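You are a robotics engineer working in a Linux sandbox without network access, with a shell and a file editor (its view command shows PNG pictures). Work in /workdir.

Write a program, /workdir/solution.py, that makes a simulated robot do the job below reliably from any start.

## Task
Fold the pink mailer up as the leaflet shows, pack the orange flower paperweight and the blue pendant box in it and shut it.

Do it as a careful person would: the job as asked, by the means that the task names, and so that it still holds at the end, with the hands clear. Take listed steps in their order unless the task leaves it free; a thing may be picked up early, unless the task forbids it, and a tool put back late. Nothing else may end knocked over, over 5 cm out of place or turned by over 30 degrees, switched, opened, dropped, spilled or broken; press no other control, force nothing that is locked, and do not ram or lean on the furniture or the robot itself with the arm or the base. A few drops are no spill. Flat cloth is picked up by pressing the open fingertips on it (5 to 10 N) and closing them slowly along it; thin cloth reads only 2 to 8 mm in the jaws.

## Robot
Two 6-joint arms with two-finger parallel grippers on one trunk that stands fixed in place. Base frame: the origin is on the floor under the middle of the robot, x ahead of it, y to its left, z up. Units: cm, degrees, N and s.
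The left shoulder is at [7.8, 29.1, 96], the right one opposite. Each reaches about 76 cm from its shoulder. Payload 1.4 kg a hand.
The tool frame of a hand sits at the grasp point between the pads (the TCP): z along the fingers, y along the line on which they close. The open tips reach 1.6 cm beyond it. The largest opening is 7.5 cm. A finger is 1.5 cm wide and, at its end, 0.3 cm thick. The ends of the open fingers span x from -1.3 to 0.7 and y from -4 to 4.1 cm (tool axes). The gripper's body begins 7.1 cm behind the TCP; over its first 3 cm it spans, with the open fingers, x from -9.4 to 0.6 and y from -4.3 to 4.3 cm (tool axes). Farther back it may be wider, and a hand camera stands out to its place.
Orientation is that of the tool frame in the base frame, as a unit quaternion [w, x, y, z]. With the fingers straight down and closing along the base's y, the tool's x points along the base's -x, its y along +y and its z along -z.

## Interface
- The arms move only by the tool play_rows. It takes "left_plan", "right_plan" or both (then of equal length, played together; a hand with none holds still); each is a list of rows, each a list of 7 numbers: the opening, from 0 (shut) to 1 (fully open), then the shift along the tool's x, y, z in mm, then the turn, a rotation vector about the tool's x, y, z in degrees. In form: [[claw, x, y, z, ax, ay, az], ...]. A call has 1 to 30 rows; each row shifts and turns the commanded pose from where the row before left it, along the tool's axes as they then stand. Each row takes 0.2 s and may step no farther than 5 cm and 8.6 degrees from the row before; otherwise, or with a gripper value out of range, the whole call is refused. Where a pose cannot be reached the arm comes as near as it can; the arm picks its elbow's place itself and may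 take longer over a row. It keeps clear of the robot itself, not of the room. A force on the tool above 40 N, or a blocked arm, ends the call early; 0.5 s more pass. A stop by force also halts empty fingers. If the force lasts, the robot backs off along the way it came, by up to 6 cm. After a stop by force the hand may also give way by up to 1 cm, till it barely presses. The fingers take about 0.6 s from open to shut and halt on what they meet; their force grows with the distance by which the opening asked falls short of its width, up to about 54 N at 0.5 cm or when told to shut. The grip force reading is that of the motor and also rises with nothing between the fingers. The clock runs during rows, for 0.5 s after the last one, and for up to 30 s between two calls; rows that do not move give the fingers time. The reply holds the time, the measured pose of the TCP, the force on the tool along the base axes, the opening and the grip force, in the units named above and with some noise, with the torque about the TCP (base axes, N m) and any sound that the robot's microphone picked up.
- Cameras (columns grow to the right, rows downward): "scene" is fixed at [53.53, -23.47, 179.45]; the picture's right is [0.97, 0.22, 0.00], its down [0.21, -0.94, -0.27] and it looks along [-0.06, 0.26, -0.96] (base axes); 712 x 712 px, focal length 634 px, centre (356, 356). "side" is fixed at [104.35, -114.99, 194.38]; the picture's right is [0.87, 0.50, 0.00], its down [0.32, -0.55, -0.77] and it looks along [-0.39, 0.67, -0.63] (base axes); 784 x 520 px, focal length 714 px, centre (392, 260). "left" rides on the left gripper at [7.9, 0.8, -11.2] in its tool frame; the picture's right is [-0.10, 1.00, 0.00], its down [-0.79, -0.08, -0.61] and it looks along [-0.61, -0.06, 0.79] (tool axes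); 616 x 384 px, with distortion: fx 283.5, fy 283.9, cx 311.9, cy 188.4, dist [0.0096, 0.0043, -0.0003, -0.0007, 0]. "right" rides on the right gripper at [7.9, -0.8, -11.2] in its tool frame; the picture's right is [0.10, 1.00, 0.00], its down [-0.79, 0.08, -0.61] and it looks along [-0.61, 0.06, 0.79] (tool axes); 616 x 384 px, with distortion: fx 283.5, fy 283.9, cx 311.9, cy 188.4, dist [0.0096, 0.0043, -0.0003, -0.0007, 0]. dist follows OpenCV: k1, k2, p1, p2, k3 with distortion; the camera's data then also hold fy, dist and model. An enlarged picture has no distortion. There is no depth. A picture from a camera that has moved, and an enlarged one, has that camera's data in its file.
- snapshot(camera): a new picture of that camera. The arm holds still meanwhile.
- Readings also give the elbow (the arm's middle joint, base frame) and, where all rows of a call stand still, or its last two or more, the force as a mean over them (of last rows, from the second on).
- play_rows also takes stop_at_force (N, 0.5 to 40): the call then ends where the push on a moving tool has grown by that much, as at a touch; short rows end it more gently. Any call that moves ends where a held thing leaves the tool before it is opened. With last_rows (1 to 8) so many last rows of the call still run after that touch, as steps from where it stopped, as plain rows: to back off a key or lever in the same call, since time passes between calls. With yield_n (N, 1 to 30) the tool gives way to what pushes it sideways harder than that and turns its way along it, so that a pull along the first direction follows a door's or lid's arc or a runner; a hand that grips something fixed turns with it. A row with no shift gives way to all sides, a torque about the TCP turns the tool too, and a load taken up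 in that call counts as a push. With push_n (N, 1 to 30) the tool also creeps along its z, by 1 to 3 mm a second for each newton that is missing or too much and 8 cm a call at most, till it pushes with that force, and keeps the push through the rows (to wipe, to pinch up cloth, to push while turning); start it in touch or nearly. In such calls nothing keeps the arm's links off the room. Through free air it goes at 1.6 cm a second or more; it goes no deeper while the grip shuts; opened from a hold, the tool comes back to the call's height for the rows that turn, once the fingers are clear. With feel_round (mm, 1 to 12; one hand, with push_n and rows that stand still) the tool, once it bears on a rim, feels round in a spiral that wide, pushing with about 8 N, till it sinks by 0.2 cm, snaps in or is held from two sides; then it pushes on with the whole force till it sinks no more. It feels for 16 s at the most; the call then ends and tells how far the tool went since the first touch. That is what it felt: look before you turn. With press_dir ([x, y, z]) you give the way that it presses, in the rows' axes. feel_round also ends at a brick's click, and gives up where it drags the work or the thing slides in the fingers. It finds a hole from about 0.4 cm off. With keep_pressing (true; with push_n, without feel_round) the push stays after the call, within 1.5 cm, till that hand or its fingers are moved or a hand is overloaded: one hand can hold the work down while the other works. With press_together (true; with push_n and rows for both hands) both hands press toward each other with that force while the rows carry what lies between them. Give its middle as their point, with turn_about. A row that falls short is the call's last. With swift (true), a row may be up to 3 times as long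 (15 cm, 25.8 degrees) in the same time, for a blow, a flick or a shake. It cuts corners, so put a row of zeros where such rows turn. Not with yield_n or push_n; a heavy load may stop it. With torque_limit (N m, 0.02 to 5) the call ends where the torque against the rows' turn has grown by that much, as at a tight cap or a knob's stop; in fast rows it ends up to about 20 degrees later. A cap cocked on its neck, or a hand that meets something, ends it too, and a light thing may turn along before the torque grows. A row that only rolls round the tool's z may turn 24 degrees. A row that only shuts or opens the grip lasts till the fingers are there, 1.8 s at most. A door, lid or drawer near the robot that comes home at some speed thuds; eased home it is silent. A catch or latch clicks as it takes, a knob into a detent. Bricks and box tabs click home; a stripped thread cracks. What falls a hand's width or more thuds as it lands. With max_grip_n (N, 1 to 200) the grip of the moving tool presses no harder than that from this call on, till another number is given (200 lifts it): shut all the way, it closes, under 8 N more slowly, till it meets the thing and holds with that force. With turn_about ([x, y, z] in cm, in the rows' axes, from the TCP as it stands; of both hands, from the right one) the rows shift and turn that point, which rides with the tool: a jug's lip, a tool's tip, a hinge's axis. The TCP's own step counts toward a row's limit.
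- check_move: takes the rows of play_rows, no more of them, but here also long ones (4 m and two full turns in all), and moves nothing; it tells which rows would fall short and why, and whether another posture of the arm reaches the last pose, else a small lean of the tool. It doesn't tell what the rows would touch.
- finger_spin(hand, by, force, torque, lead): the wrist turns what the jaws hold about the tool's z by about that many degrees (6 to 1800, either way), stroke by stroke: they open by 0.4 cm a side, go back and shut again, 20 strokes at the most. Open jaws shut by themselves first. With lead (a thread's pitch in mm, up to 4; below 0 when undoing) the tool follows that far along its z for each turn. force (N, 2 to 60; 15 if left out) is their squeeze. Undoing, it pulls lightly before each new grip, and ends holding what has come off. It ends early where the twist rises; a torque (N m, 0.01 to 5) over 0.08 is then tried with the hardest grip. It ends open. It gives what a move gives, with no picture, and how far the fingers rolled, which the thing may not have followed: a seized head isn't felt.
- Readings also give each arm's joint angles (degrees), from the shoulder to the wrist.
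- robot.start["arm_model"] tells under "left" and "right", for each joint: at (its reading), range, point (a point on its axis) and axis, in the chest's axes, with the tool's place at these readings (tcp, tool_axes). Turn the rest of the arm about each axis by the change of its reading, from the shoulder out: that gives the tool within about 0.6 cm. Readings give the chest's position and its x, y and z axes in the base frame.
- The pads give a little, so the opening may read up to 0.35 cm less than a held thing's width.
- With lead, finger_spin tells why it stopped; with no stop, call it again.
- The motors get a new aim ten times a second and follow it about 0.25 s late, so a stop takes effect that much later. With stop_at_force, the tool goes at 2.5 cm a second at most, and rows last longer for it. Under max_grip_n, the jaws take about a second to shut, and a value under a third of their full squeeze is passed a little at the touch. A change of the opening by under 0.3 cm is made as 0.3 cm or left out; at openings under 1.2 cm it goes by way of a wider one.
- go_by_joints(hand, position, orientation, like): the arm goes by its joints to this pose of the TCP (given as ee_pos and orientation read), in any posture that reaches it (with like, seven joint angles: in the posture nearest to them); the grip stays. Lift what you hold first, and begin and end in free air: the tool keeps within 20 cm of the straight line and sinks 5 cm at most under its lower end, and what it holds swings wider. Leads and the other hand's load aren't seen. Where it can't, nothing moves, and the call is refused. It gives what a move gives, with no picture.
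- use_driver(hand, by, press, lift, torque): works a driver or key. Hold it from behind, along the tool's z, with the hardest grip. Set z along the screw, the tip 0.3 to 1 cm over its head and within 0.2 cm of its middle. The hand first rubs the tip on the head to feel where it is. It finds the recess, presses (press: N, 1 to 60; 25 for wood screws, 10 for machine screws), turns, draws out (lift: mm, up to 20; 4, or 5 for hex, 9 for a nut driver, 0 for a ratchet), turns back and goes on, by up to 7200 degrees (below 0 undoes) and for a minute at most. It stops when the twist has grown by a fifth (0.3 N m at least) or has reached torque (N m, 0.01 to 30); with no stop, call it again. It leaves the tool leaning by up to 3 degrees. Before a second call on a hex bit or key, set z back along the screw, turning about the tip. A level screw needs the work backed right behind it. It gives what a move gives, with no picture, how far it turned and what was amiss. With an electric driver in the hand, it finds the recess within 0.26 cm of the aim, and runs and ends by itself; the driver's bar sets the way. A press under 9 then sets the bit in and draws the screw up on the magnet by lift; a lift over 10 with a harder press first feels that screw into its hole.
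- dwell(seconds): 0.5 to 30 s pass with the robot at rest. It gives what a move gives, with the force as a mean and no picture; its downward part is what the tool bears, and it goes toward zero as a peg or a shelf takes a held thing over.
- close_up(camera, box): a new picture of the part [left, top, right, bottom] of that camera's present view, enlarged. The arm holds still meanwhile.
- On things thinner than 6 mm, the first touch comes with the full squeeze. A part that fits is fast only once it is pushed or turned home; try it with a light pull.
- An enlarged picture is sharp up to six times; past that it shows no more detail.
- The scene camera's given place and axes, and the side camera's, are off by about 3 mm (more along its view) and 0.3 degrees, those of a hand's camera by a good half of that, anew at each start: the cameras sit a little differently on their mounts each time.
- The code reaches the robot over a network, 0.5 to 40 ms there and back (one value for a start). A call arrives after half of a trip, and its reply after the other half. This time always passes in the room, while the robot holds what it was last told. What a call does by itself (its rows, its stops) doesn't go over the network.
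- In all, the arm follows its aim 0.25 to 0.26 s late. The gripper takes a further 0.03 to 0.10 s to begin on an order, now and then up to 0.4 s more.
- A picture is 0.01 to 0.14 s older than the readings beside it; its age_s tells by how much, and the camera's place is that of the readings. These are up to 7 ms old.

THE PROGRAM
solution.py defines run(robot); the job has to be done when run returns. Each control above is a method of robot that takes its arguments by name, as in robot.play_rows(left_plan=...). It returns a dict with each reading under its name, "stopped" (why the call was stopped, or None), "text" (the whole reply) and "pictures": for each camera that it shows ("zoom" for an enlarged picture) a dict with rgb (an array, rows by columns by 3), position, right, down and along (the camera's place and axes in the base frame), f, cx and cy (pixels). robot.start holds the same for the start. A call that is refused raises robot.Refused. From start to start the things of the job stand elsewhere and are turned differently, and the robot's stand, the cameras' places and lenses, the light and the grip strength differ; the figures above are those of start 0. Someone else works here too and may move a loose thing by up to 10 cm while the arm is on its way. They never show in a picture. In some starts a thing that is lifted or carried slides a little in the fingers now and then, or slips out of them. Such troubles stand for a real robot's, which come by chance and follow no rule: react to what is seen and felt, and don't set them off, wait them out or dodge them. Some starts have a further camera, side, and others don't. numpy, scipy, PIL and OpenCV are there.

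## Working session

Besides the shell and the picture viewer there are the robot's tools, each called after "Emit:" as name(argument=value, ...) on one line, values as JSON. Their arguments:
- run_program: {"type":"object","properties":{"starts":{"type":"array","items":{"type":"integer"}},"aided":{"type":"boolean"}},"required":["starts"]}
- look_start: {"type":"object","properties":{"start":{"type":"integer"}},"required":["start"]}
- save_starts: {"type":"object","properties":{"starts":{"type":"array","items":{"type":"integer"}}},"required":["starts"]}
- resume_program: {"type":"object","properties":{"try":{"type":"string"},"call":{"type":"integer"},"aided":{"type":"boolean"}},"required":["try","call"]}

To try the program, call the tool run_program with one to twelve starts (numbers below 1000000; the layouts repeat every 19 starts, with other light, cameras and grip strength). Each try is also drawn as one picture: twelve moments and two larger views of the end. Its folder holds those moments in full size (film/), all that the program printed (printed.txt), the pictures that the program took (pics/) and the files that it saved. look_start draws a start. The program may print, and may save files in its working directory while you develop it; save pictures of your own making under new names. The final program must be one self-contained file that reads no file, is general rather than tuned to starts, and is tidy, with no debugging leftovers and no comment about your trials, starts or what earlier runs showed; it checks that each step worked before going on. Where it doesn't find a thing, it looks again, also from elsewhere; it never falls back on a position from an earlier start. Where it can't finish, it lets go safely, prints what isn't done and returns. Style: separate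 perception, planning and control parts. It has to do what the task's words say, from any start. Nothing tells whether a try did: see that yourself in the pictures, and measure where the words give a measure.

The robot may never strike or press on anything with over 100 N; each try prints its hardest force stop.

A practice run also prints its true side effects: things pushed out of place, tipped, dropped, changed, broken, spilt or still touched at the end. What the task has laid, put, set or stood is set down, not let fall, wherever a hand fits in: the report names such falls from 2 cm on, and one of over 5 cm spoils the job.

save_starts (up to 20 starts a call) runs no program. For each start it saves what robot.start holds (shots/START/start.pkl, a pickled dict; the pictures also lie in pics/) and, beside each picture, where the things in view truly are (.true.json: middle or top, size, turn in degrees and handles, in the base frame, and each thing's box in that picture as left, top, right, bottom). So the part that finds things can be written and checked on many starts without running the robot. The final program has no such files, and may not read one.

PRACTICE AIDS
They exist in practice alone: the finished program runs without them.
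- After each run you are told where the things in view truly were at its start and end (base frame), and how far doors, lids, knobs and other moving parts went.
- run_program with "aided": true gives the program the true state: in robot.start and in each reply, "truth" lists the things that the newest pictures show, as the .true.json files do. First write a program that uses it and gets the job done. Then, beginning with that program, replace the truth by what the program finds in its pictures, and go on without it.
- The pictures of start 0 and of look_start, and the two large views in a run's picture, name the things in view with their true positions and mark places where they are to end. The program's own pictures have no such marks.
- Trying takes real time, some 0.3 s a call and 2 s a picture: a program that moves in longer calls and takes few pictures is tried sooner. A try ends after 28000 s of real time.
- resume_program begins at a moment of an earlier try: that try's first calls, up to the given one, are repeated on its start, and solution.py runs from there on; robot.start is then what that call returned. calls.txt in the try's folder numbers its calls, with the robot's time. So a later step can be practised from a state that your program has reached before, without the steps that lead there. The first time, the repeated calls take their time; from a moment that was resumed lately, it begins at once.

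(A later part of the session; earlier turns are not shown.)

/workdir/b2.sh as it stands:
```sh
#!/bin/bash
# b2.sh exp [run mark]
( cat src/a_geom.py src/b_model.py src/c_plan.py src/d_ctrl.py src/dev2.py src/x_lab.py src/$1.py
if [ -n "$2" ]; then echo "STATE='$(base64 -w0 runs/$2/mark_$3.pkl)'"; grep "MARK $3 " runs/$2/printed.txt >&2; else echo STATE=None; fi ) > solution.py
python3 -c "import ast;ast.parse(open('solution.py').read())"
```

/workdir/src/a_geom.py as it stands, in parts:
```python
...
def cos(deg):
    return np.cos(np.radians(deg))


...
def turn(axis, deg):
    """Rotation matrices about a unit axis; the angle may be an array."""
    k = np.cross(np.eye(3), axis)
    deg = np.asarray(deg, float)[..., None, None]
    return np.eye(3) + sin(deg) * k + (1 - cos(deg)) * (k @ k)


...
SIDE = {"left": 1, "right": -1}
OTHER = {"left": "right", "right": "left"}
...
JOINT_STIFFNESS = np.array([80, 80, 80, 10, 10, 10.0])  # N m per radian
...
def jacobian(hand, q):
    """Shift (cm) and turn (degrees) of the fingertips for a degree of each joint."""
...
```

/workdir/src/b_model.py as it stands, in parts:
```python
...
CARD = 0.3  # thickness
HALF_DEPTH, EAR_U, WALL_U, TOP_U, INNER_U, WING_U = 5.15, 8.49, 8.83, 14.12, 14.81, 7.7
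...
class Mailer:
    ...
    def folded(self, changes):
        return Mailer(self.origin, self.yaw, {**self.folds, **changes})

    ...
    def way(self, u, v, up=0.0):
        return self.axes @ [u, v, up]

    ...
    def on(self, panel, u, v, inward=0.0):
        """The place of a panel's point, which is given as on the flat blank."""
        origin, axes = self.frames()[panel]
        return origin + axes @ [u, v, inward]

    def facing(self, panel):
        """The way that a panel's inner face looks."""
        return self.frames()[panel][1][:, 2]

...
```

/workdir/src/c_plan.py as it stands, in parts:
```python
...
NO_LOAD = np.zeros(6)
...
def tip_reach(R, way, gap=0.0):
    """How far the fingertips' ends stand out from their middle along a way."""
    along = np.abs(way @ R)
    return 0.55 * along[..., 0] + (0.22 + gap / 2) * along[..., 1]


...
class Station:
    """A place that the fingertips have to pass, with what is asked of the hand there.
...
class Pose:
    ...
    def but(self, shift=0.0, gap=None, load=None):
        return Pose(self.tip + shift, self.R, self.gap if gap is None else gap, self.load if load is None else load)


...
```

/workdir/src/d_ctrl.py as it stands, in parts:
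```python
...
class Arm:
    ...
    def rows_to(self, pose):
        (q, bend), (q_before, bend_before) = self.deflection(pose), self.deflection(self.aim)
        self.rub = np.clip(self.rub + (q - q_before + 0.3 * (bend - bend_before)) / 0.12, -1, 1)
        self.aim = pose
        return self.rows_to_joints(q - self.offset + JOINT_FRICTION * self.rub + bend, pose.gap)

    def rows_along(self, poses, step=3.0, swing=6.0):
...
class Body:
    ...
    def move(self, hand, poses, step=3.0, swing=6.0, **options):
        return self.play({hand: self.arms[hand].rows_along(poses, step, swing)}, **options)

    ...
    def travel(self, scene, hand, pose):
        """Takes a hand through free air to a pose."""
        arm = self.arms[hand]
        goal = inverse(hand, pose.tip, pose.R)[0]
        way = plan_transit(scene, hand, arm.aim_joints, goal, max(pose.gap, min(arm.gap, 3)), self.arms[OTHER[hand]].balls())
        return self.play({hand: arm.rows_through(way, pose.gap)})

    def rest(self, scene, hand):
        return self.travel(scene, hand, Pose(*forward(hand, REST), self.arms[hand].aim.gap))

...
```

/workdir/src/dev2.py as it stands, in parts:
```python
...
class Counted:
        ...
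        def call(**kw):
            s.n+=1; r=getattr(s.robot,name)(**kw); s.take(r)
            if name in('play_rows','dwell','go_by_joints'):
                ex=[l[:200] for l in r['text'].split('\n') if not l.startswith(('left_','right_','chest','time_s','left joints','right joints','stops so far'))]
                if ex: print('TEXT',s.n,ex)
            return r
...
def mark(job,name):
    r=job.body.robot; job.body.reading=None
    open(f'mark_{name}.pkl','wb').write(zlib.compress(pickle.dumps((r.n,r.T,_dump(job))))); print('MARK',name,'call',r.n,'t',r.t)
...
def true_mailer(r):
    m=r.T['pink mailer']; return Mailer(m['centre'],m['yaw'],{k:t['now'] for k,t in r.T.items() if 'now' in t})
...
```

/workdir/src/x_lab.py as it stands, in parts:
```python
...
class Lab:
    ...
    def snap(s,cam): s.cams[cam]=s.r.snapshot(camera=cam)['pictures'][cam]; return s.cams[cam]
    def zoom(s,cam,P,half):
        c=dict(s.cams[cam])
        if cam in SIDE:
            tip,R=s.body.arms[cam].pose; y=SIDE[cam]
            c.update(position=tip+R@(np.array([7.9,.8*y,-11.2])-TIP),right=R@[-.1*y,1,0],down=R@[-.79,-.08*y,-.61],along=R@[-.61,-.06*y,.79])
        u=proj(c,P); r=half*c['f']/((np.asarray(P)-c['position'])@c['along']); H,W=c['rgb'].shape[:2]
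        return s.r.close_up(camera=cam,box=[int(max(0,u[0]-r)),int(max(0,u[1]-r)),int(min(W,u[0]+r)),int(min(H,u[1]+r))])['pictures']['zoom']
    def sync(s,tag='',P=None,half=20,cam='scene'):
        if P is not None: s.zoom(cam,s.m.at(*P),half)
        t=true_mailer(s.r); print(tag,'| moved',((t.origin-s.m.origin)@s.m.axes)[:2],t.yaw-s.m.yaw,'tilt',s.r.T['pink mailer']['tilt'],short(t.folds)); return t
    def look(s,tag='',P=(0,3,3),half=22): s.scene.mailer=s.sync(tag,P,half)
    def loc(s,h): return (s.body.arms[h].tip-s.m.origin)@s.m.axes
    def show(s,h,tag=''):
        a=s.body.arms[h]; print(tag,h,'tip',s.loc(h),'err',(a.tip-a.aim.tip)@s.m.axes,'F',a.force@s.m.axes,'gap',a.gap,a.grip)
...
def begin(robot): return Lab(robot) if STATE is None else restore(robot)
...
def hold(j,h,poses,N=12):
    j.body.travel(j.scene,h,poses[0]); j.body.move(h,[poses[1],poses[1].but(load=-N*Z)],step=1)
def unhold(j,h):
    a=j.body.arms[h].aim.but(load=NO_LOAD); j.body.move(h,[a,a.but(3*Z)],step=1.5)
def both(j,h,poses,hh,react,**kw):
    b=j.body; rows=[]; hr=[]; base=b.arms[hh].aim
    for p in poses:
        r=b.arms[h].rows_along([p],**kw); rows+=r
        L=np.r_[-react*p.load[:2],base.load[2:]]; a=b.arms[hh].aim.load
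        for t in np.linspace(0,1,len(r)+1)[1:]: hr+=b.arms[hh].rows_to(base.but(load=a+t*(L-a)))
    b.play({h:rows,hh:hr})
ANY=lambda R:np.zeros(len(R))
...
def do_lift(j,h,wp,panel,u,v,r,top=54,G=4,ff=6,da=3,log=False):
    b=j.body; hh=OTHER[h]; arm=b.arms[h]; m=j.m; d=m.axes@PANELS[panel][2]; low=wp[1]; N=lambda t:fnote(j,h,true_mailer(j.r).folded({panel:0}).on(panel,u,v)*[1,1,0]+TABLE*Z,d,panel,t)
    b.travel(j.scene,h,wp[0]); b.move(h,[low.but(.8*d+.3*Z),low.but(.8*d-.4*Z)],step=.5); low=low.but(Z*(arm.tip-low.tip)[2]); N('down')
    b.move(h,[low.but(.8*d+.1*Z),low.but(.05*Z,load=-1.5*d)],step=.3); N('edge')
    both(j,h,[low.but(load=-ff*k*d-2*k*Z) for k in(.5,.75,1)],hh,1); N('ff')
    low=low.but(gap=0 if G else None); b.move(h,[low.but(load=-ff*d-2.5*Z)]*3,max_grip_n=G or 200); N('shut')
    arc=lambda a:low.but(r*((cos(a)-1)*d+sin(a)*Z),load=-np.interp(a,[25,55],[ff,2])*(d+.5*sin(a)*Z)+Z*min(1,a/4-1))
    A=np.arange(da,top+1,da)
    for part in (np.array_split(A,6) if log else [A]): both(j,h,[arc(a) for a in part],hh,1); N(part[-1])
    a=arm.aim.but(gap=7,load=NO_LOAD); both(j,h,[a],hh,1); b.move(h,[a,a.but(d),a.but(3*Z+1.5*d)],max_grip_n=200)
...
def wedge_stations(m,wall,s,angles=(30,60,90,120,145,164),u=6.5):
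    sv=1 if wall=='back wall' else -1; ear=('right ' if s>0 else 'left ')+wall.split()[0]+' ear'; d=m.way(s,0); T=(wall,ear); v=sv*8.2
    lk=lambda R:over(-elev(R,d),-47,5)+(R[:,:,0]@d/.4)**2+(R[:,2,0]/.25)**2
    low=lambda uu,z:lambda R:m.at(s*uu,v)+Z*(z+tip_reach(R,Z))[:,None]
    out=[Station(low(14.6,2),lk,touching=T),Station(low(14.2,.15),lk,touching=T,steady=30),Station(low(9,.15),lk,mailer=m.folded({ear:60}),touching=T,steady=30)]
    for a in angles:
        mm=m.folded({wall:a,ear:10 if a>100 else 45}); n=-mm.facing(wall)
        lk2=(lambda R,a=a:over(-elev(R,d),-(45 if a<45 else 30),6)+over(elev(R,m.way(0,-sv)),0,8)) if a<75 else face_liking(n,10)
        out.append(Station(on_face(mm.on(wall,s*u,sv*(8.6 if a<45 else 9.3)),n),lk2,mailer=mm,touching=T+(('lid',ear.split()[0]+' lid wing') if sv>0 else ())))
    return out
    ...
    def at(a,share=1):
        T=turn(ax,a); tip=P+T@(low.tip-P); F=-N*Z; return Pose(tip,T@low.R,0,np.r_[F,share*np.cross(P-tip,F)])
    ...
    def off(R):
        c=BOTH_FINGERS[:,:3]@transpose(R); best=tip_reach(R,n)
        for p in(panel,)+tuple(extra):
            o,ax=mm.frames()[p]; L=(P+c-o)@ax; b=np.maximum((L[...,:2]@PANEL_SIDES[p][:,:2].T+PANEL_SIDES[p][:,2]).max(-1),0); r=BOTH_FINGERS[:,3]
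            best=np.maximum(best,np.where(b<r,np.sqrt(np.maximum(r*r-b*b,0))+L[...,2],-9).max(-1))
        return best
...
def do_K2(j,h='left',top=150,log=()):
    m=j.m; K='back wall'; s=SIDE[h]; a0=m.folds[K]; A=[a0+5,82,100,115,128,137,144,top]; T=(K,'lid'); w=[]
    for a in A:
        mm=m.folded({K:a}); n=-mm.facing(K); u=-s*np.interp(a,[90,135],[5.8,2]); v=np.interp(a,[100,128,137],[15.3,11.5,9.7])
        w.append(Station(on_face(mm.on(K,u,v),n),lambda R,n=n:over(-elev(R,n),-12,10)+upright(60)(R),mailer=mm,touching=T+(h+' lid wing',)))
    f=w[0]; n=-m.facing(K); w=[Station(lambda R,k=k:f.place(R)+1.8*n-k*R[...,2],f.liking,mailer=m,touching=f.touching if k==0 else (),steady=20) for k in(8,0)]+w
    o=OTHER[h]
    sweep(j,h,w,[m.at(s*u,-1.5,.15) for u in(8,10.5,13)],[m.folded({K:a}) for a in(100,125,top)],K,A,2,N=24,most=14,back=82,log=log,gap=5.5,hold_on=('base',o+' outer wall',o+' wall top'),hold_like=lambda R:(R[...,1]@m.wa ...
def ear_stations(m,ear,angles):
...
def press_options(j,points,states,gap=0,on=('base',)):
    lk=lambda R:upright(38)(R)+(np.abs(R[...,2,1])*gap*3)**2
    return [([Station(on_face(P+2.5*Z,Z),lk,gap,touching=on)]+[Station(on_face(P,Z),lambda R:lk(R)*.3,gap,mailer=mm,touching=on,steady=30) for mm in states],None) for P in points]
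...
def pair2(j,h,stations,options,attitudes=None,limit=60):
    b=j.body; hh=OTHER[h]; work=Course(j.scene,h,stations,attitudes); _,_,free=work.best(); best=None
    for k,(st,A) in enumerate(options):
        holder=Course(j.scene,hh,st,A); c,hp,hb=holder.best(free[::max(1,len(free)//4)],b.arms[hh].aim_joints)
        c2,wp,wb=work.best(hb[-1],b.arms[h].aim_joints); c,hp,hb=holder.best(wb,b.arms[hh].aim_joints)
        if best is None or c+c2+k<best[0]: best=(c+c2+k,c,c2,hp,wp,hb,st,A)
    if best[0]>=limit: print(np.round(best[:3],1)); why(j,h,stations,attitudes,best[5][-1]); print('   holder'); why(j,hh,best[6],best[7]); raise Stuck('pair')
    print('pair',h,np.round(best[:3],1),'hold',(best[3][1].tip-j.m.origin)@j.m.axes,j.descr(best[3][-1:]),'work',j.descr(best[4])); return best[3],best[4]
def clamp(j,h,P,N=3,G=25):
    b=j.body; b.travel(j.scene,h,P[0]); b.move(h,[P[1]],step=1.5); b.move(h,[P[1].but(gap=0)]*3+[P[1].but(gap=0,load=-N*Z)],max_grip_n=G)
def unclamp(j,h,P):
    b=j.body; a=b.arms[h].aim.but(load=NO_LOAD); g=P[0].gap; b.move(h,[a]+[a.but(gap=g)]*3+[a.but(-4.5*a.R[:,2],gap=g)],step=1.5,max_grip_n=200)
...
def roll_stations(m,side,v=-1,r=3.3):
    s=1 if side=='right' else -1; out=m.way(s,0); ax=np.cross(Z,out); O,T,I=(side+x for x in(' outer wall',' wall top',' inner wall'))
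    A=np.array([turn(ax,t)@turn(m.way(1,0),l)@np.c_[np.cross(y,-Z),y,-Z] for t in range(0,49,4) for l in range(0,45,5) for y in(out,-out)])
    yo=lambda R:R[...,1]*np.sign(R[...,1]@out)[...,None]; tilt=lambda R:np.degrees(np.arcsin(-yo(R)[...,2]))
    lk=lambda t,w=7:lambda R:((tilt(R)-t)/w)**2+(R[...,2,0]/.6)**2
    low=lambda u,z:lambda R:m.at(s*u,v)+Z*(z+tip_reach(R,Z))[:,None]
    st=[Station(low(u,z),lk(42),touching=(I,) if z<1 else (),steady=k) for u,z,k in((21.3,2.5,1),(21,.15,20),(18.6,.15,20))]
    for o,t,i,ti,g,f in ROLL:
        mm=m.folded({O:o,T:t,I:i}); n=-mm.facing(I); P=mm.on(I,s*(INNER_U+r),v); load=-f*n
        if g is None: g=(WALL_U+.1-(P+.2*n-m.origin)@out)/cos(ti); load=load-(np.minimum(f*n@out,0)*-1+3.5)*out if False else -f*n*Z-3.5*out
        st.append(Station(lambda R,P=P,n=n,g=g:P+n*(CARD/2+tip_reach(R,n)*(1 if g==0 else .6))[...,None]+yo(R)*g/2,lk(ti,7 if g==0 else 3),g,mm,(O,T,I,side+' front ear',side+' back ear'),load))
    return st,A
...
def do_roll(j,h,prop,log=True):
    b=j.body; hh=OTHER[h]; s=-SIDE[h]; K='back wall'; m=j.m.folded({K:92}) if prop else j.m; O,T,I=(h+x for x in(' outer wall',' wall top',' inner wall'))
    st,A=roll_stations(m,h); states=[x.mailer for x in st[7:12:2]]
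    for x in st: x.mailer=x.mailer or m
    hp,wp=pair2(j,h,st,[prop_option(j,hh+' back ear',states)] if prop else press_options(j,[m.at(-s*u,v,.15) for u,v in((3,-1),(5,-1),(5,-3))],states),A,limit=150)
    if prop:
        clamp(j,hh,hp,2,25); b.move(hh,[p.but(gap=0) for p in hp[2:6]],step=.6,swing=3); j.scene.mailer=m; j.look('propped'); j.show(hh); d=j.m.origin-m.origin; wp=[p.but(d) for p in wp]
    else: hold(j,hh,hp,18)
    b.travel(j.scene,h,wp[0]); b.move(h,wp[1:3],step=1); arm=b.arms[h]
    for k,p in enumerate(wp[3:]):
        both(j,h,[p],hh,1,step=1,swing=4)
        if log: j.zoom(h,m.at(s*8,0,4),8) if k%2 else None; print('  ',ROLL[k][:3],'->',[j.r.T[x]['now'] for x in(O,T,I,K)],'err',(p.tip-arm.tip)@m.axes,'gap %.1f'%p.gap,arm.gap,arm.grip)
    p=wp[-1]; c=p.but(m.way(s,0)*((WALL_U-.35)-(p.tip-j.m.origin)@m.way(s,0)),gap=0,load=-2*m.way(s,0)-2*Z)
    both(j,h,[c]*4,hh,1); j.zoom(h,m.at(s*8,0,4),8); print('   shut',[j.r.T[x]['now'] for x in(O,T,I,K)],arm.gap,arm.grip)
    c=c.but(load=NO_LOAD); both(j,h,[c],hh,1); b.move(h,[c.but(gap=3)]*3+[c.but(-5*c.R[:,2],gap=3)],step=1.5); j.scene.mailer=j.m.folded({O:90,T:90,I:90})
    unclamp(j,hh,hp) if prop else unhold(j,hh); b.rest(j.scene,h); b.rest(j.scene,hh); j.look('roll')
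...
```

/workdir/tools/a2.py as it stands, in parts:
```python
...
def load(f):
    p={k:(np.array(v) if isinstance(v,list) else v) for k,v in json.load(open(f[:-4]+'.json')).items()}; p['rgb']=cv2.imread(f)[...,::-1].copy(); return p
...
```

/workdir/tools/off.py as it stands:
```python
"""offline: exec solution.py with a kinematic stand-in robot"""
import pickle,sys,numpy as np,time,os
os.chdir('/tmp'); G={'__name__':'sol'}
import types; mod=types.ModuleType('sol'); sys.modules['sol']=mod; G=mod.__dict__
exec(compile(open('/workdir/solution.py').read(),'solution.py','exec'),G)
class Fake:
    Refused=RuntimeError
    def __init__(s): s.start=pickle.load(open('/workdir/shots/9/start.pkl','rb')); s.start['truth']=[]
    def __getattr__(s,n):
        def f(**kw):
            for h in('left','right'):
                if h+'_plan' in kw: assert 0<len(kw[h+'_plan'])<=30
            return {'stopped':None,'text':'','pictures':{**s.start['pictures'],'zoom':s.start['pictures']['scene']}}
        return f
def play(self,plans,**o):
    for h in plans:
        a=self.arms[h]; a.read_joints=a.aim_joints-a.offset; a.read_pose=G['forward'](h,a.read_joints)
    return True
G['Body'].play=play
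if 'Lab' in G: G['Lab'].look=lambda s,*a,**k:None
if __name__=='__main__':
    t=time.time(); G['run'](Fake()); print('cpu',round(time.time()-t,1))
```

View /workdir/pics/m.png

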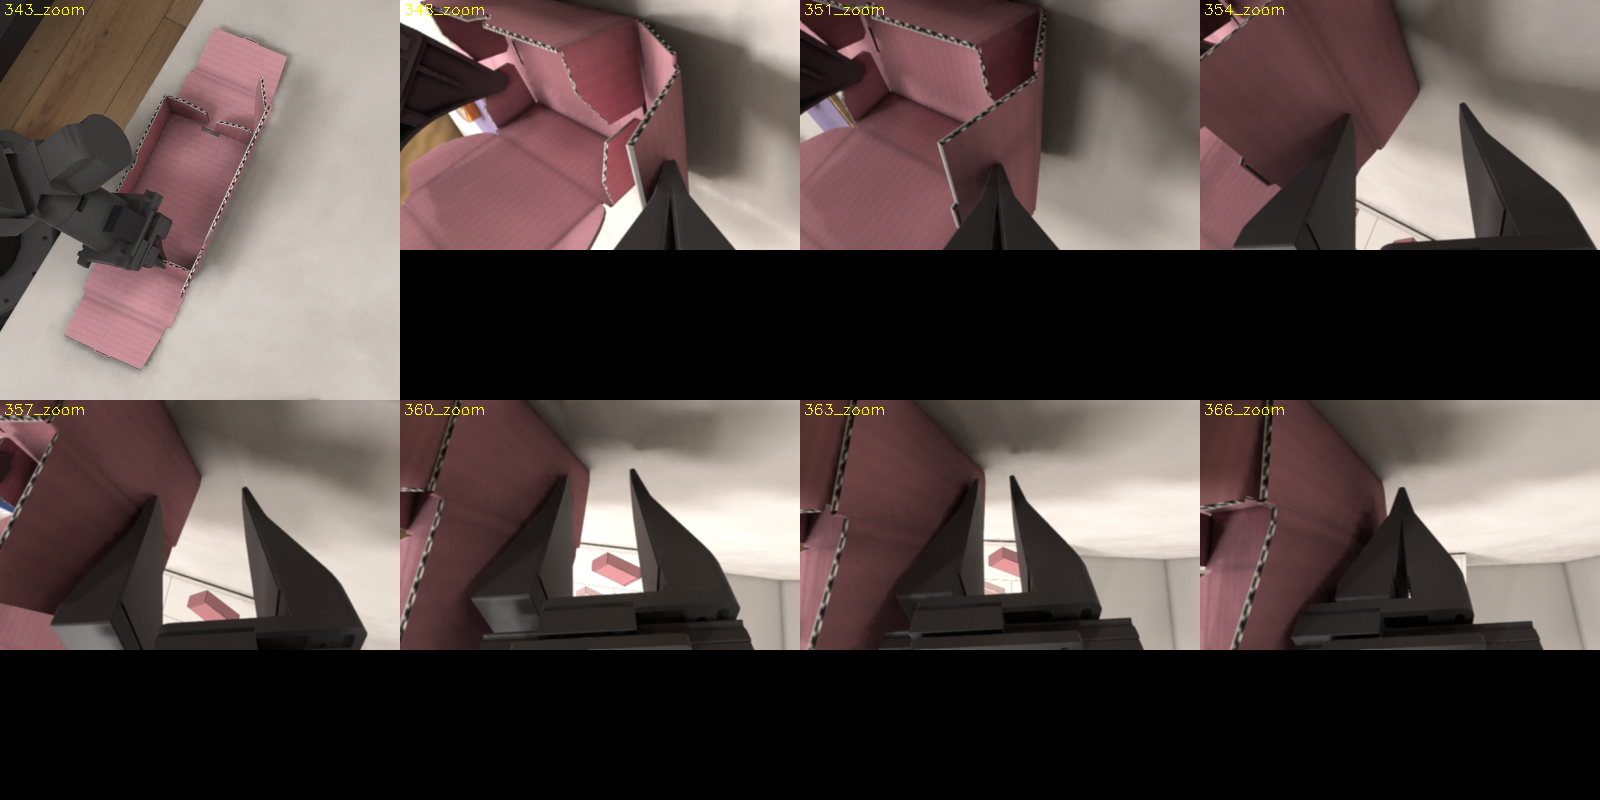

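```bash
cd /workdir
cat >> src/x_lab.py <<'EOF'
def compliance(arm):
    J=jacobian(arm.hand,arm.aim_joints)[:3]; return J@np.diag(np.degrees(1/JOINT_STIFFNESS))@J.T*np.degrees(1)/100
def servo(j,h,p,extra,most=9,tol=.3,tries=3,react=1,**kw):
    arm=j.body.arms[h]
    for t in range(tries):
        L=p.load[:3]+extra; L=L*min(1,most/max(np.linalg.norm(L),1e-6)); extra=L-p.load[:3]
        both(j,h,[p.but(load=L)],OTHER[h],react,**kw); e=p.tip-arm.tip
        extra=extra+.7*np.linalg.solve(compliance(arm)+.08*np.eye(3),e)
        if np.linalg.norm(e)<tol: break
    return extra,t+1
ROLL=[ # outer, top, inner, tilt, gap (None: trailing finger on the wall), force, r
 (14,4,28,42,0,1.2,2.8),(34,5,30,42,0,1.3,2.6),(56,5,30,42,0,1.4,2.4),(78,5,30,40,0,1.5,2),(90,10,34,38,0,3,1.6),(91,25,36,36,3.2,4,1.5),(91,42,38,32,3.6,4.5,1.5),
 (91,56,38,28,None,4.5,1.5),(91,74,40,22,None,4.5,1.6),(91,88,44,14,None,4,1.9),(91,90,62,7,None,3.5,2.4),(91,90,76,2,None,3,2.9),(91,90,86,0,None,3,3.2)]
def roll_stations(m,side,v=0,mA=None):
    s=1 if side=='right' else -1; out=m.way(s,0); ax=np.cross(Z,out); O,T,I=(side+x for x in(' outer wall',' wall top',' inner wall')); mA=mA or m
    A=np.array([turn(ax,t)@turn(m.way(1,0),l)@np.c_[np.cross(y,-Z),y,-Z] for t in range(0,49,4) for l in range(0,45,5) for y in(out,-out)])
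    yo=lambda R:R[...,1]*np.sign(R[...,1]@out)[...,None]; tilt=lambda R:np.degrees(np.arcsin(-yo(R)[...,2]))
    lk=lambda t,w=7:lambda R:((tilt(R)-t)/w)**2+(R[...,2,0]/.9)**2
    low=lambda u,z:lambda R:m.at(s*u,v)+Z*(z+tip_reach(R,Z))[:,None]
    st=[Station(low(u,z),lk(42),mailer=mA,touching=(I,) if z<1 else (),steady=k) for u,z,k in((21.3,2.5,1),(21,.15,20),(18.4,.15,20))]
    for o,t,i,ti,g,f,r in ROLL:
        mm=(m if o>85 else mA).folded({O:o,T:t,I:i}); n=-mm.facing(I); P=mm.on(I,s*(INNER_U+r),v); load=-f*n
        if g is None: g=(WALL_U+.1-(P+.2*n-m.origin)@out)/cos(ti); load=-f*n*Z-3*out
        st.append(Station(lambda R,P=P,n=n,g=g:P+n*(CARD/2+tip_reach(R,n)*(1 if g==0 else .6))[...,None]+yo(R)*g/2,lk(ti,7 if g==0 else 4),g,mm,(O,T,I,side+' front ear',side+' back ear'),load))
    return st,A
def prop_option(j,ear,states):
    m=j.m; K='back wall'; s=1 if 'right' in ear else -1; k0=m.folds[K]; m=m.folded({ear:90}); g=lambda mm:mm.on(ear,s*11.4,7.0); T=(ear,ear.replace('back','front')); U=m.way(1,0)
    A=np.array([turn(U,l)@np.c_[np.cross(y,-Z),y,-Z] for l in range(-20,31,4) for y in(U,-U)]); up=lambda a:turn(U,a-k0)
    st=[Station(lambda R:g(m)-4.5*R[...,2],ANY,3,touching=T),Station(g(m),ANY,3,touching=T,steady=50)]
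    st+=[Station(g(m.folded({K:a})),ANY,.3,m.folded({K:min(a,92)}),T,-f*Z,50,up(a)) for a,f in(((k0+75)/2,6),(75,12),(94,15))]
    return st+[Station(g(m.folded({K:94})),ANY,.3,mm,T,-15*Z,50,up(94)) for mm in states],A
def do_roll(j,h,prop,log=True):
    b=j.body; hh=OTHER[h]; s=-SIDE[h]; K='back wall'; m=j.m.folded({K:92}) if prop else j.m; O,T,I=(h+x for x in(' outer wall',' wall top',' inner wall'))
    st,A=roll_stations(m,h,mA=m.folded({K:75}) if prop else m); states=[x.mailer for x in st[7:12:2]]
    hp,wp=pair2(j,h,st,[prop_option(j,hh+' back ear',states)] if prop else press_options(j,[m.at(-s*u,v,.15) for u,v in((3,-1),(5,-1),(5,-3))],states),A,limit=150)
    if prop:
        clamp(j,hh,hp,2,25); b.move(hh,[p.but(gap=0) for p in hp[2:4]],step=.6,swing=3); j.scene.mailer=m.folded({K:75}); j.look('propped'); j.show(hh); d=j.m.origin-m.origin; wp=[p.but(d) for p in wp]
    else: hold(j,hh,hp,18)
    b.travel(j.scene,h,wp[0]); b.move(h,wp[1:3],step=1); arm=b.arms[h]; x=np.zeros(3)
    for k,p in enumerate(wp[3:]):
        if k==5 and prop: b.move(hh,[hp[4].but(gap=0,load=b.arms[hh].aim.load-3*Z)],step=.6,swing=3)
        x,n=servo(j,h,p,x,step=1,swing=4)
        if log:
            if k%2: j.zoom(h,m.at(s*8,0,4),8)
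            t=true_mailer(j.r); print('  ',ROLL[k][:3],'->',[j.r.T[x]['now'] for x in(O,T,I,K)],n,'err',(p.tip-arm.tip)@m.axes,'L',arm.aim.load[:3]@m.axes,'gap %.1f'%p.gap,arm.gap,arm.grip,((t.origin-m.origin)@m.axes)[:2],t.yaw-m.yaw)
    p=wp[-1]; c=p.but(m.way(s,0)*((WALL_U-.35)-(p.tip-j.m.origin)@m.way(s,0)),gap=0,load=-2*m.way(s,0)-2*Z)
    both(j,h,[c]*4,hh,1); j.zoom(h,m.at(s*8,0,4),8); print('   shut',[j.r.T[x]['now'] for x in(O,T,I,K)],arm.gap,arm.grip)
    c=c.but(load=NO_LOAD); both(j,h,[c],hh,1); b.move(h,[c.but(gap=3)]*3+[c.but(-5*c.R[:,2],gap=3)],step=1.5); j.scene.mailer=j.m.folded({O:90,T:90,I:90})
    unclamp(j,hh,hp) if prop else unhold(j,hh); b.rest(j.scene,h); b.rest(j.scene,hh); j.look('roll')
EOF
cat > src/e29.py <<'EOF'
def run(robot):
    j=begin(robot); b=j.body; j.snap('scene')
    do_roll(j,'left',True); mark(j,'RL')
    if j.m.folds['left wall top']>60: do_roll(j,'right',False); mark(j,'RR')
EOF
./b2.sh e29 048_start9 E && python3 tools/off.py | grep -v -e '->' | cut -c1-330
```

```text
pair left [56.4 34.5 21.9] hold [8.49 4.18 3.46] 49@-90/x-90 work 42@-157/x-80 42@-157/x-80 42@-157/x-80 42@-157/x-80 42@-157/x-80 44@-150/x-77 46@-144/x-73 48@-130/x-68 48@-130/x-68 49@-122/x-66 47@-119/x-68 46@-116/x-71 41@-104/x-80 40@-95/x-87 40@-95/x-87 40@-90/x-90
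 right tip [8.49 2.82 2.69] err [ 0. -0.  0.] F [ 0.26 -0.52 -4.  ] gap 0.0 43.8MARK E call 280 t 0
Traceback (most recent call last):
  File "/workdir/tools/off.py", line 22, in <module>
    t=time.time(); G['run'](Fake()); print('cpu',round(time.time()-t,1))
                   ~~~~~~~~^^^^^^^^
  File "solution.py", line 1083, in run
    do_roll(j,'left',True); mark(j,'RL')
    ~~~~~~~^^^^^^^^^^^^^^^
  File "solution.py", line 1072, in do_roll
    if k==5 and prop: b.move(hh,[hp[4].but(gap=0,load=b.arms[hh].aim.load-3*Z)],step=.6,swing=3)
                                                      ~~~~~~~~~~~~~~~~~~~^~~~
ValueError: operands could not be broadcast together with shapes (6,) (3,) 
```

Emit:
resume_program(try="048_start9", call=280, aided=true)

```text
start 9: the program crashed; ended at 587 s after 18 calls; force stops 0; side effects: pm box right back ear is still touched; pm box left inner is still touched; picture: runs/049_start9/film.png
truly, at the start (base frame, cm): pink mailer middle [41.8, 21.4, 74.1], turned -86.0 degrees; orange flower paperweight middle [52.8, -17.4, 76.2], turned -56.0 degrees; pink mailer inside top [42.2, 21.4, 74.3], turned -86.0 degrees; blue pendant box middle [61.5, -11.5, 76.1], turned -51.0 degrees; pink mailer front wall middle [34.1, 20.8, 74.1], turned to 0.0 degrees (shut 90.0, open 0.0); pink mailer left front ear middle [33.4, 31.5, 74.1], turned to -0.0 degrees (shut 90.0, open 0.0); pink mailer right front ear middle [35.0, 10.1, 74.1], turned to -0.0 degrees (shut 90.0, open 0.0); pink mailer left outer wall middle [41.0, 32.8, 74.1], turned to -0.0 degrees (shut 90.0, open 0.0); pink mailer right outer wall middle [42.7, 9.9, 74.1], turned to -0.0 degrees (shut 90.0, open 0.0); pink mailer left wall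 top middle [40.8, 35.8, 74.1], turned to -0.0 degrees (shut 90.0, open 0.0); pink mailer back wall middle [49.6, 21.9, 74.1], turned to -0.0 degrees (shut 90.0, open 0.0); pink mailer left inner wall middle [40.6, 38.7, 74.1], turned to -0.0 degrees (shut 90.0, open 0.0); pink mailer right wall top middle [42.9, 6.9, 74.1], turned to -0.0 degrees (shut 90.0, open 0.0); pink mailer left back ear middle [48.7, 32.6, 74.1], turned to 0.0 degrees (shut 90.0, open 0.0); pink mailer right back ear middle [50.3, 11.2, 74.1], turned to 0.0 degrees (shut 90.0, open 0.0); pink mailer right inner wall middle [43.1, 4.0, 74.1], turned to -0.0 degrees (shut 90.0, open 0.0)
truly, at the end (base frame, cm): pink mailer middle [39.0, 10.2, 74.1], turned -84.0 degrees; orange flower paperweight middle [52.8, -17.4, 76.2], turned -56.0 degrees; pink mailer inside top [39.4, 10.2, 74.3], turned -84.0 degrees; blue pendant box middle [61.5, -11.5, 76.1], turned -51.0 degrees; pink mailer right back ear middle [43.4, 2.1, 77.1], turned to 90.5 degrees (shut 90.0, open 0.0); pink mailer left inner wall middle [38.4, 16.9, 81.9], turned to 37.2 degrees (shut 90.0, open 0.0); pink mailer left wall top middle [38.2, 18.9, 79.8], turned to 8.8 degrees (shut 90.0, open 0.0); pink mailer right front ear middle [36.8, 1.5, 76.8], turned to 91.4 degrees (shut 90.0, open 0.0); pink mailer right outer wall middle [40.1, -1.3, 74.2], turned to 0.6 degrees (shut 90.0, open 0.0); pink mailer left outer wall middle [38.2, 18.9, 76.8], turned to 90.5 degrees (shut 90.0, open 0.0); pink mailer left front ear middle [35.1, 18.3, 76.8], turned to 90.2 degrees (shut 90.0, open 0.0); pink mailer left back ear middle [41.8, 18.9, 77.1], turned to 91.7 degrees (shut 90.0, open 0.0); pink mailer right wall top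 middle [40.4, -4.2, 74.2], turned to -0.3 degrees (shut 90.0, open 0.0); pink mailer left lid wing middle [44.9, 20.2, 84.4], turned to 27.4 degrees (shut 90.0, open 0.0); pink mailer right lid wing middle [47.6, 1.4, 84.2], turned to 0.3 degrees (shut 90.0, open 0.0); pink mailer right inner wall middle [40.7, -7.0, 75.0], turned to 17.1 degrees (shut 90.0, open 0.0)
truly, parts that move: pink mailer front wall turns from 90 (shut) to 0 (open) degrees: 0 at the start, 0 to 86.6 on the way, 86.2 at the end; pink mailer left front ear turns from 90 (shut) to 0 (open) degrees: -0 at the start, -0 to 90.2 on the way, 90.2 at the end; pink mailer right front ear turns from 90 (shut) to 0 (open) degrees: -0 at the start, -0 to 91.4 on the way, 91.4 at the end; pink mailer left outer wall turns from 90 (shut) to 0 (open) degrees: -0 at the start, -0 to 90.5 on the way, 90.5 at the end; pink mailer right outer wall turns from 90 (shut) to 0 (open) degrees: -0 at the start, -0 to 0.6 on the way, 0.6 at the end; pink mailer left wall top turns from 90 (shut) to 0 (open) degrees: -0 at the start, -0.1 to 10.1 on the way, 8.8 at the end; pink mailer back wall turns from 90 (shut) to 0 (open) degrees: -0 at the start, -0 to 75.7 on the way, 75.7 at the end; pink mailer left inner wall turns from 90 (shut) to 0 (open) degrees: -0 at the start, -0 to 40.2 on the way, 37.2 at the end
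pair left [56.4 34.5 21.9] hold [8.49 4.18 3.46] 49@-90/x-90 work 42@-157/x-80 42@-157/x-80 42@-157/x-80 42@-157/x-80 42@-157/x-80 44@-150/x-77 46@-144/x-73 48@-130/x-68 48@-130/x-68 49@-122/x-66 47@-119/x-68 46@-116/x-71 41@-104/x-80 40@-95/x-87 40@-95/x-87 40@-90/x-90
propped | moved [-0.19  0.12] 0.0 tilt 0 FW=86 BW=75 RFE=91 RBE=89 RIW=17 LFE=86 LBE=92 LIW=22 LLW=27
 right tip [8.27 2.41 2.24] err [-0.41 -0.29 -0.45] F [-2.72  2.15  8.3 ] gap 0.25 24.3
   (14, 4, 28) -> [9.8, 7.8, 38.3, 75.4] 1 err [ 0.05 -0.01  0.19] L [0.86 0.   0.83] gap 0.0 0.0 0.1 [-0.09  0.11] 0.0
   (34, 5, 30) -> [28.3, 8.9, 40.2, 75.4] 1 err [-0.05  0.21  0.07] L [ 1.08 -0.11  0.96] gap 0.0 0.0 0.1 [-0.1   0.01] 0.0
   (56, 5, 30) -> [53.6, 7.8, 36.5, 75.4] 2 err [-0.2   0.02 -0.09] L [0.93 0.4  0.22] gap 0.0 0.0 0.0 [-0.01 -0.1 ] 1.0
   (78, 5, 30) -> [77.4, 5.4, 30.3, 75.7] 2 err [0.07 0.15 0.08] L [ 0.87  0.93 -0.62] gap 0.0 0.0 0.1 [0. 0.] 1.0
   (90, 10, 34) -> [90.5, 8.8, 37.2, 75.7] 2 err [-0.18 -0.06 -0.05] L [ 1.22  1.05 -1.91] gap 0.0 0.0 0.4 [-0.01 -0.1 ] 1.0
Traceback (most recent call last):
  File "solution.py", line 1083, in run
    do_roll(j,'left',True); mark(j,'RL')
    ~~~~~~~^^^^^^^^^^^^^^^
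  File "solution.py", line 1072, in do_roll
    if k==5 and prop: b.move(hh,[hp[4].but(gap=0,load=b.arms[hh].aim.load-3*Z)],step=.6,swing=3)
                                                      ~~~~~~~~~~~~~~~~~~~^~~~
ValueError: operands could not be broadcast together with shapes (6,) (3,)
```

```bash
cd /workdir && sed -i 's/load=b.arms\[hh\].aim.load-3\*Z)/load=b.arms[hh].aim.load[:3]-3*Z)/' src/x_lab.py && ./b2.sh e29 048_start9 E && python3 tools/off.py | grep -v -e '->' | cut -c1-130
```

```text
pair left [56.4 34.5 21.9] hold [8.49 4.18 3.46] 49@-90/x-90 work 42@-157/x-80 42@-157/x-80 42@-157/x-80 42@-157/x-80 42@-157/x-80
 right tip [8.49 2.82 2.69] err [ 0. -0.  0.] F [ 0.26 -0.52 -4.  ] gap 0.0 43.8
   shut [0.1, -0.1, 22.4, 48.7] 0.0 0.0
MARK RL call 288 t 0
pair right [21.4  9.3 10.1] hold [-5.   -3.    0.38] 8@-90/x-90 work 42@-23/x-100 42@-23/x-100 42@-23/x-100 42@-23/x-100 42@-23/x-
   shut [0.0, -0.3, 17.1, 48.7] 0.0 43.8
MARK RR call 295 t 0
cpu 5.1MARK E call 280 t 0
```

Emit:
resume_program(try="048_start9", call=280, aided=true)

```text
start 9: the program ran to its end; ended at 620 s after 52 calls; force stops 0; side effects: none; picture: runs/050_start9/film.png
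truly, at the start (base frame, cm): pink mailer middle [41.8, 21.4, 74.1], turned -86.0 degrees; orange flower paperweight middle [52.8, -17.4, 76.2], turned -56.0 degrees; pink mailer inside top [42.2, 21.4, 74.3], turned -86.0 degrees; blue pendant box middle [61.5, -11.5, 76.1], turned -51.0 degrees; pink mailer front wall middle [34.1, 20.8, 74.1], turned to 0.0 degrees (shut 90.0, open 0.0); pink mailer left front ear middle [33.4, 31.5, 74.1], turned to -0.0 degrees (shut 90.0, open 0.0); pink mailer right front ear middle [35.0, 10.1, 74.1], turned to -0.0 degrees (shut 90.0, open 0.0); pink mailer left outer wall middle [41.0, 32.8, 74.1], turned to -0.0 degrees (shut 90.0, open 0.0); pink mailer right outer wall middle [42.7, 9.9, 74.1], turned to -0.0 degrees (shut 90.0, open 0.0); pink mailer left wall top middle [40.8, 35.8, 74.1], turned to -0.0 degrees (shut 90.0, open 0.0); pink mailer back wall middle [49.6, 21.9, 74.1], turned to -0.0 degrees (shut 90.0, open 0.0); pink mailer left inner wall middle [40.6, 38.7, 74.1], turned to -0.0 degrees (shut 90.0, open 0.0); pink mailer right wall top middle [42.9, 6.9, 74.1], turned to -0.0 degrees (shut 90.0, open 0.0); pink mailer left back ear middle [48.7, 32.6, 74.1], turned to 0.0 degrees (shut 90.0, open 0.0); pink mailer right back ear middle [50.3, 11.2, 74.1], turned to 0.0 degrees (shut 90.0, open 0.0); pink mailer right inner wall middle [43.1, 4.0, 74.1], turned to -0.0 degrees (shut 90.0, open 0.0)
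truly, at the end (base frame, cm): pink mailer middle [38.8, 10.0, 74.1], turned -84.0 degrees; orange flower paperweight middle [52.8, -17.4, 76.2], turned -56.0 degrees; pink mailer inside top [39.2, 10.0, 74.3], turned -84.0 degrees; blue pendant box middle [61.5, -11.5, 76.1], turned -51.0 degrees; pink mailer left inner wall middle [37.7, 19.7, 80.0], turned to 79.3 degrees (shut 90.0, open 0.0); pink mailer left lid wing middle [48.1, 20.4, 83.1], turned to 27.4 degrees (shut 90.0, open 0.0); pink mailer left wall top middle [37.5, 22.0, 78.7], turned to 26.8 degrees (shut 90.0, open 0.0); pink mailer tuck flap middle [54.0, 11.6, 88.5], turned to -0.8 degrees (shut 90.0, open 0.0); pink mailer left front ear middle [34.9, 18.1, 76.7], turned to 89.2 degrees (shut 90.0, open 0.0); pink mailer left outer wall middle [37.6, 20.4, 76.3], turned to 52.1 degrees (shut 90.0, open 0.0); pink mailer left back ear middle [42.6, 19.2, 77.5], turned to 83.4 degrees (shut 90.0, open 0.0); pink mailer lid middle [49.8, 11.1, 82.6], turned to -0.4 degrees (shut 90.0, open 0.0); pink mailer front wall middle [33.6, 9.4, 76.8], turned to 88.3 degrees (shut 90.0, open 0.0); pink mailer back wall middle [45.4, 10.7, 76.3], turned to 55.0 degrees (shut 90.0, open 0.0); pink mailer right inner wall middle [40.6, -7.2, 75.0], turned to 17.1 degrees (shut 90.0, open 0.0)
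truly, parts that move: pink mailer front wall turns from 90 (shut) to 0 (open) degrees: 0 at the start, 0 to 88.3 on the way, 88.3 at the end; pink mailer left front ear turns from 90 (shut) to 0 (open) degrees: -0 at the start, -0 to 90.2 on the way, 89.2 at the end; pink mailer right front ear turns from 90 (shut) to 0 (open) degrees: -0 at the start, -0 to 91.4 on the way, 90 at the end; pink mailer left outer wall turns from 90 (shut) to 0 (open) degrees: -0 at the start, -0 to 90.6 on the way, 52.1 at the end; pink mailer right outer wall turns from 90 (shut) to 0 (open) degrees: -0 at the start, -0 to 0.6 on the way, 0.6 at the end; pink mailer left wall top turns from 90 (shut) to 0 (open) degrees: -0 at the start, -0.1 to 57.2 on the way, 26.8 at the end; pink mailer back wall turns from 90 (shut) to 0 (open) degrees: -0 at the start, -0 to 83.4 on the way, 55 at the end; pink mailer left inner wall turns from 90 (shut) to 0 (open) degrees: -0 at the start, -0 to 138.1 on the way, 79.3 at the end
pair left [56.4 34.5 21.9] hold [8.49 4.18 3.46] 49@-90/x-90 work 42@-157/x-80 42@-157/x-80 42@-157/x-80 42@-157/x-80 42@-157/x-80 44@-150/x-77 46@-144/x-73 48@-130/x-68 48@-130/x-68 49@-122/x-66 47@-119/x-68 46@-116/x-71 41@-104/x-80 40@-95/x-87 40@-95/x-87 40@-90/x-90
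propped | moved [-0.19  0.12] 0.0 tilt 0 FW=86 BW=75 RFE=91 RBE=89 RIW=17 LFE=86 LBE=92 LIW=22 LLW=27
 right tip [8.23 2.36 2.24] err [-0.45 -0.34 -0.45] F [-2.93  3.27  8.2 ] gap 0.24 23.3
   (14, 4, 28) -> [10.6, 7.6, 37.5, 75.5] 1 err [-0.01  0.01  0.17] L [0.86 0.   0.83] gap 0.0 0.0 0.1 [-0.09  0.11] 0.0
   (34, 5, 30) -> [28.1, 8.8, 39.5, 75.5] 1 err [-0.03  0.24  0.11] L [ 0.99 -0.12  0.95] gap 0.0 0.0 0.1 [-0.1   0.01] 0.0
   (56, 5, 30) -> [52.8, 8.1, 36.8, 75.5] 2 err [-0.1   0.09  0.01] L [1.   0.42 0.3 ] gap 0.0 0.0 0.0 [0. 0.] 1.0
   (78, 5, 30) -> [77.7, 6.3, 32.5, 75.5] 1 err [-0.14  0.21 -0.03] L [ 0.8   0.45 -0.19] gap 0.0 0.0 0.0 [0. 0.] 0.0
   (90, 10, 34) -> [90.5, 9.7, 38.5, 75.5] 2 err [-0.26  0.1  -0.11] L [ 1.16  0.95 -2.14] gap 0.0 0.0 0.6 [-0.09  0.11] 0.0
   (91, 25, 36) -> [84.2, 13.1, 69.4, 75.5] 3 err [-0.06 -0.38  0.01] L [-1.63 -0.48 -2.56] gap 3.2 3.22 0.9 [0.01 0.1 ] -1.0
   (91, 42, 38) -> [78.2, 11.2, 108.4, 75.5] 3 err [0.55 0.56 0.71] L [-1.68 -0.59 -1.81] gap 3.6 3.63 0.5 [0.01 0.1 ] -1.0
   (91, 56, 38) -> [90.1, 7.8, 111.9, 75.5] 3 err [-0.09  0.39  0.28] L [ 0.39  0.09 -0.62] gap 2.6 2.53 2.4 [0.01 0.1 ] -1.0
   (91, 74, 40) -> [90.5, 8.4, 116.0, 75.5] 1 err [-0.17  0.19 -0.16] L [0.14 0.25 0.1 ] gap 2.6 2.52 2.1 [0.12 0.19] -2.0
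   (91, 88, 44) -> [86.9, 8.3, 126.8, 75.5] 3 err [-0.1  -0.51 -0.37] L [ 0.01  1.21 -1.1 ] gap 2.5 2.51 0.4 [0.12 0.19] -2.0
   (91, 90, 62) -> [90.4, 9.6, 138.1, 75.5] 3 err [-0.4  -0.66 -0.47] L [-0.33  0.76 -1.76] gap 2.2 2.3 0.5 [0.12 0.19] -2.0
TEXT 320 ['stopped in row 1 (left hand): the held thing left the tool; the commanded pose is now the measured one']
   (91, 90, 76) -> [90.5, 30.5, 130.4, 75.5] 3 err [-0.44 -0.81 -0.68] L [0. 0. 0.] gap 1.7 1.72 2.6 [0.12 0.19] -2.0
   (91, 90, 86) -> [90.5, 47.2, 124.7, 75.5] 3 err [-0.37 -0.7  -0.33] L [-1.12  0.36 -6.32] gap 1.2 1.32 3.8 [0.13 0.29] -2.0
   shut [90.6, 55.3, 122.9, 75.5] 0.9 20.4
roll | moved [ 0.36 -0.43] 1.0 tilt 0 FW=88 BW=55 RFE=90 RBE=88 RIW=17 LFE=89 LBE=83 LOW=52 LWT=27 LIW=79 LLW=27
MARK RL call 332 t 0
```

```bash
cd /workdir
cat >> src/x_lab.py <<'EOF'
def both(j,h,poses,hh,react,**kw):
    b=j.body; rows=[]; hr=[]; base=b.arms[hh].aim; opt={k:kw.pop(k) for k in('max_grip_n',) if k in kw}
    for p in poses:
        r=b.arms[h].rows_along([p],**kw); rows+=r
        L=np.r_[-react*p.load[:2],base.load[2:]]; a=b.arms[hh].aim.load
        for t in np.linspace(0,1,len(r)+1)[1:]: hr+=b.arms[hh].rows_to(base.but(load=a+t*(L-a)))
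    if not b.play({h:rows,hh:hr},**opt): b.play({h:b.arms[h].rows_along([poses[-1]],**kw),hh:b.arms[hh].rows_along([base.but(load=L)])},**opt)
ROLL=[ # outer, top, inner, tilt, gap (None: trailing finger on the wall), force, r
 (12,8,36,42,0,1.2,2.8),(32,8,38,42,0,1.3,2.7),(55,8,36,42,0,1.3,2.6),(78,7,33,40,0,1.3,2.6),(90,10,40,38,3,1.8,2.6),(90,12,60,34,5,2,2.6),(90,12,78,30,5.2,2,2.6),
 (90,12,90,28,None,2,2.6),(90,12,110,18,None,2,2.6),(90,12,130,9,None,2,2.6),(90,25,133,3,None,2.5,2.7),(90,45,126,0,None,3,2.7)]
def prop_option(j,ear,states):
    m=j.m; K='back wall'; s=1 if 'right' in ear else -1; k0=m.folds[K]; m=m.folded({ear:90}); g=lambda mm:mm.on(ear,s*11.1,7.6); T=(ear,ear.replace('back','front')); U=m.way(1,0)
    A=np.array([turn(U,l)@np.c_[np.cross(y,-Z),y,-Z] for l in range(-20,31,4) for y in(U,-U)]); up=lambda a:turn(U,a-k0)
    st=[Station(lambda R:g(m)-4.5*R[...,2],ANY,3,touching=T),Station(g(m),ANY,3,touching=T,steady=50)]
    st+=[Station(g(m.folded({K:min(a,93)})),ANY,.3,m.folded({K:min(a,92)}),T,-f*Z,50,up(a)) for a,f in(((k0+75)/2,6),(75,12),(97,15))]
    return st+[Station(g(m.folded({K:93})),ANY,.3,mm,T,-15*Z,50,up(97)) for mm in states],A
def do_roll(j,h,prop,log=True):
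    b=j.body; hh=OTHER[h]; s=-SIDE[h]; K='back wall'; m=j.m.folded({K:92}) if prop else j.m; O,T,I=(h+x for x in(' outer wall',' wall top',' inner wall'))
    st,A=roll_stations(m,h,mA=m.folded({K:75}) if prop else m); states=[x.mailer for x in st[7:12:2]]
    hp,wp=pair2(j,h,st,[prop_option(j,hh+' back ear',states)] if prop else press_options(j,[m.at(-s*u,v,.15) for u,v in((3,-1),(5,-1),(5,-3))],states),A,limit=150)
    if prop:
        clamp(j,hh,hp,2,28); b.move(hh,[p.but(gap=0) for p in hp[2:4]],step=.6,swing=3); j.scene.mailer=m.folded({K:75}); j.look('propped'); j.show(hh); d=j.m.origin-m.origin; wp=[p.but(d) for p in wp]
    else: hold(j,hh,hp,18)
    b.travel(j.scene,h,wp[0]); b.move(h,wp[1:3],step=1); arm=b.arms[h]; x=np.zeros(3)
    for k,p in enumerate(wp[3:]):
        if k==5 and prop: b.move(hh,[hp[4].but(gap=0,load=b.arms[hh].aim.load[:3]-3*Z)],step=.6,swing=3); j.sync('K up',(0,3,4),14)
        x,n=servo(j,h,p,x,step=1,swing=4,tries=2)
        if log and k>3:
            if k%2: j.zoom(h,m.at(s*8,0,4),8)
            print('  ',ROLL[k][:3],'->',[j.r.T[x]['now'] for x in(O,T,I)],n,'err',(p.tip-arm.tip)@m.axes,'L',arm.aim.load[:3]@m.axes,'gap %.1f'%p.gap,arm.gap,arm.grip)
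    j.hp=hp; j.last=wp[-1]
def finish_roll(j,h,prop,G=8):
    b=j.body; hh=OTHER[h]; s=-SIDE[h]; m=j.m; p=j.last; arm=b.arms[h]; O,T,I=(h+x for x in(' outer wall',' wall top',' inner wall'))
    note=lambda t:print('   ',t,[j.r.T[x]['now'] for x in(O,T,I)],j.loc(h),arm.gap,arm.grip,arm.force@m.axes)
    c=p.but(m.way(s,0)*((WALL_U-.35)-(p.tip-m.origin)@m.way(s,0)),gap=0,load=-1*m.way(s,0)); b.move(h,[c]*5,max_grip_n=G); note('shut')
    for N in(6,12,18,24,30):
        b.move(h,[c.but(load=-N*Z)]); note(N)
        if j.loc(h)[2]<1.4: break
    j.zoom(h,m.at(s*8,0,4),8); note('z')
    c=c.but(Z*(arm.tip-c.tip)[2],load=NO_LOAD); both(j,h,[c],hh,1); b.move(h,[c.but(gap=3)]*3+[c.but(-5*c.R[:,2],gap=3)],step=1.5,max_grip_n=200); j.scene.mailer=j.m.folded({O:90,T:90,I:90})
    unclamp(j,hh,j.hp) if prop else unhold(j,hh); b.rest(j.scene,h); b.rest(j.scene,hh); j.look('roll')
EOF
cat > src/e29.py <<'EOF'
def run(robot):
    j=begin(robot); b=j.body; j.snap('scene')
    do_roll(j,'left',True); mark(j,'PRE'); finish_roll(j,'left',True); mark(j,'RL')
    if j.m.folds['left wall top']>60: do_roll(j,'right',False); finish_roll(j,'right',False); mark(j,'RR')
EOF
./b2.sh e29 048_start9 E && python3 tools/off.py | grep -v -e '->' -e '^    ' | cut -c1-130
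```

```text
pair left [43.3 28.7 14.6] hold [8.49 4.81 3.71] 52@-90/x-90 work 42@-157/x-80 42@-157/x-80 42@-157/x-80 42@-157/x-80 42@-157/x-80
 right tip [8.49 3.26 3.19] err [ 0. -0.  0.] F [ 0.26 -0.52 -4.  ] gap 0.0 43.8
K up | moved [0. 0.] 0.0 tilt 0 FW=86 BW=49 RFE=91 RBE=88 RIW=17 LFE=86 LBE=92 LIW=22 LLW=27
MARK PRE call 286 t 0
MARK RL call 287 t 0
pair right [19.4 11.9  7.5] hold [-3.   -1.    0.59] 32@180/x-180 work 42@-23/x-100 42@-23/x-100 42@-23/x-100 42@-23/x-100 42@-23/
MARK RR call 292 t 0
cpu 4.7MARK E call 280 t 0
```

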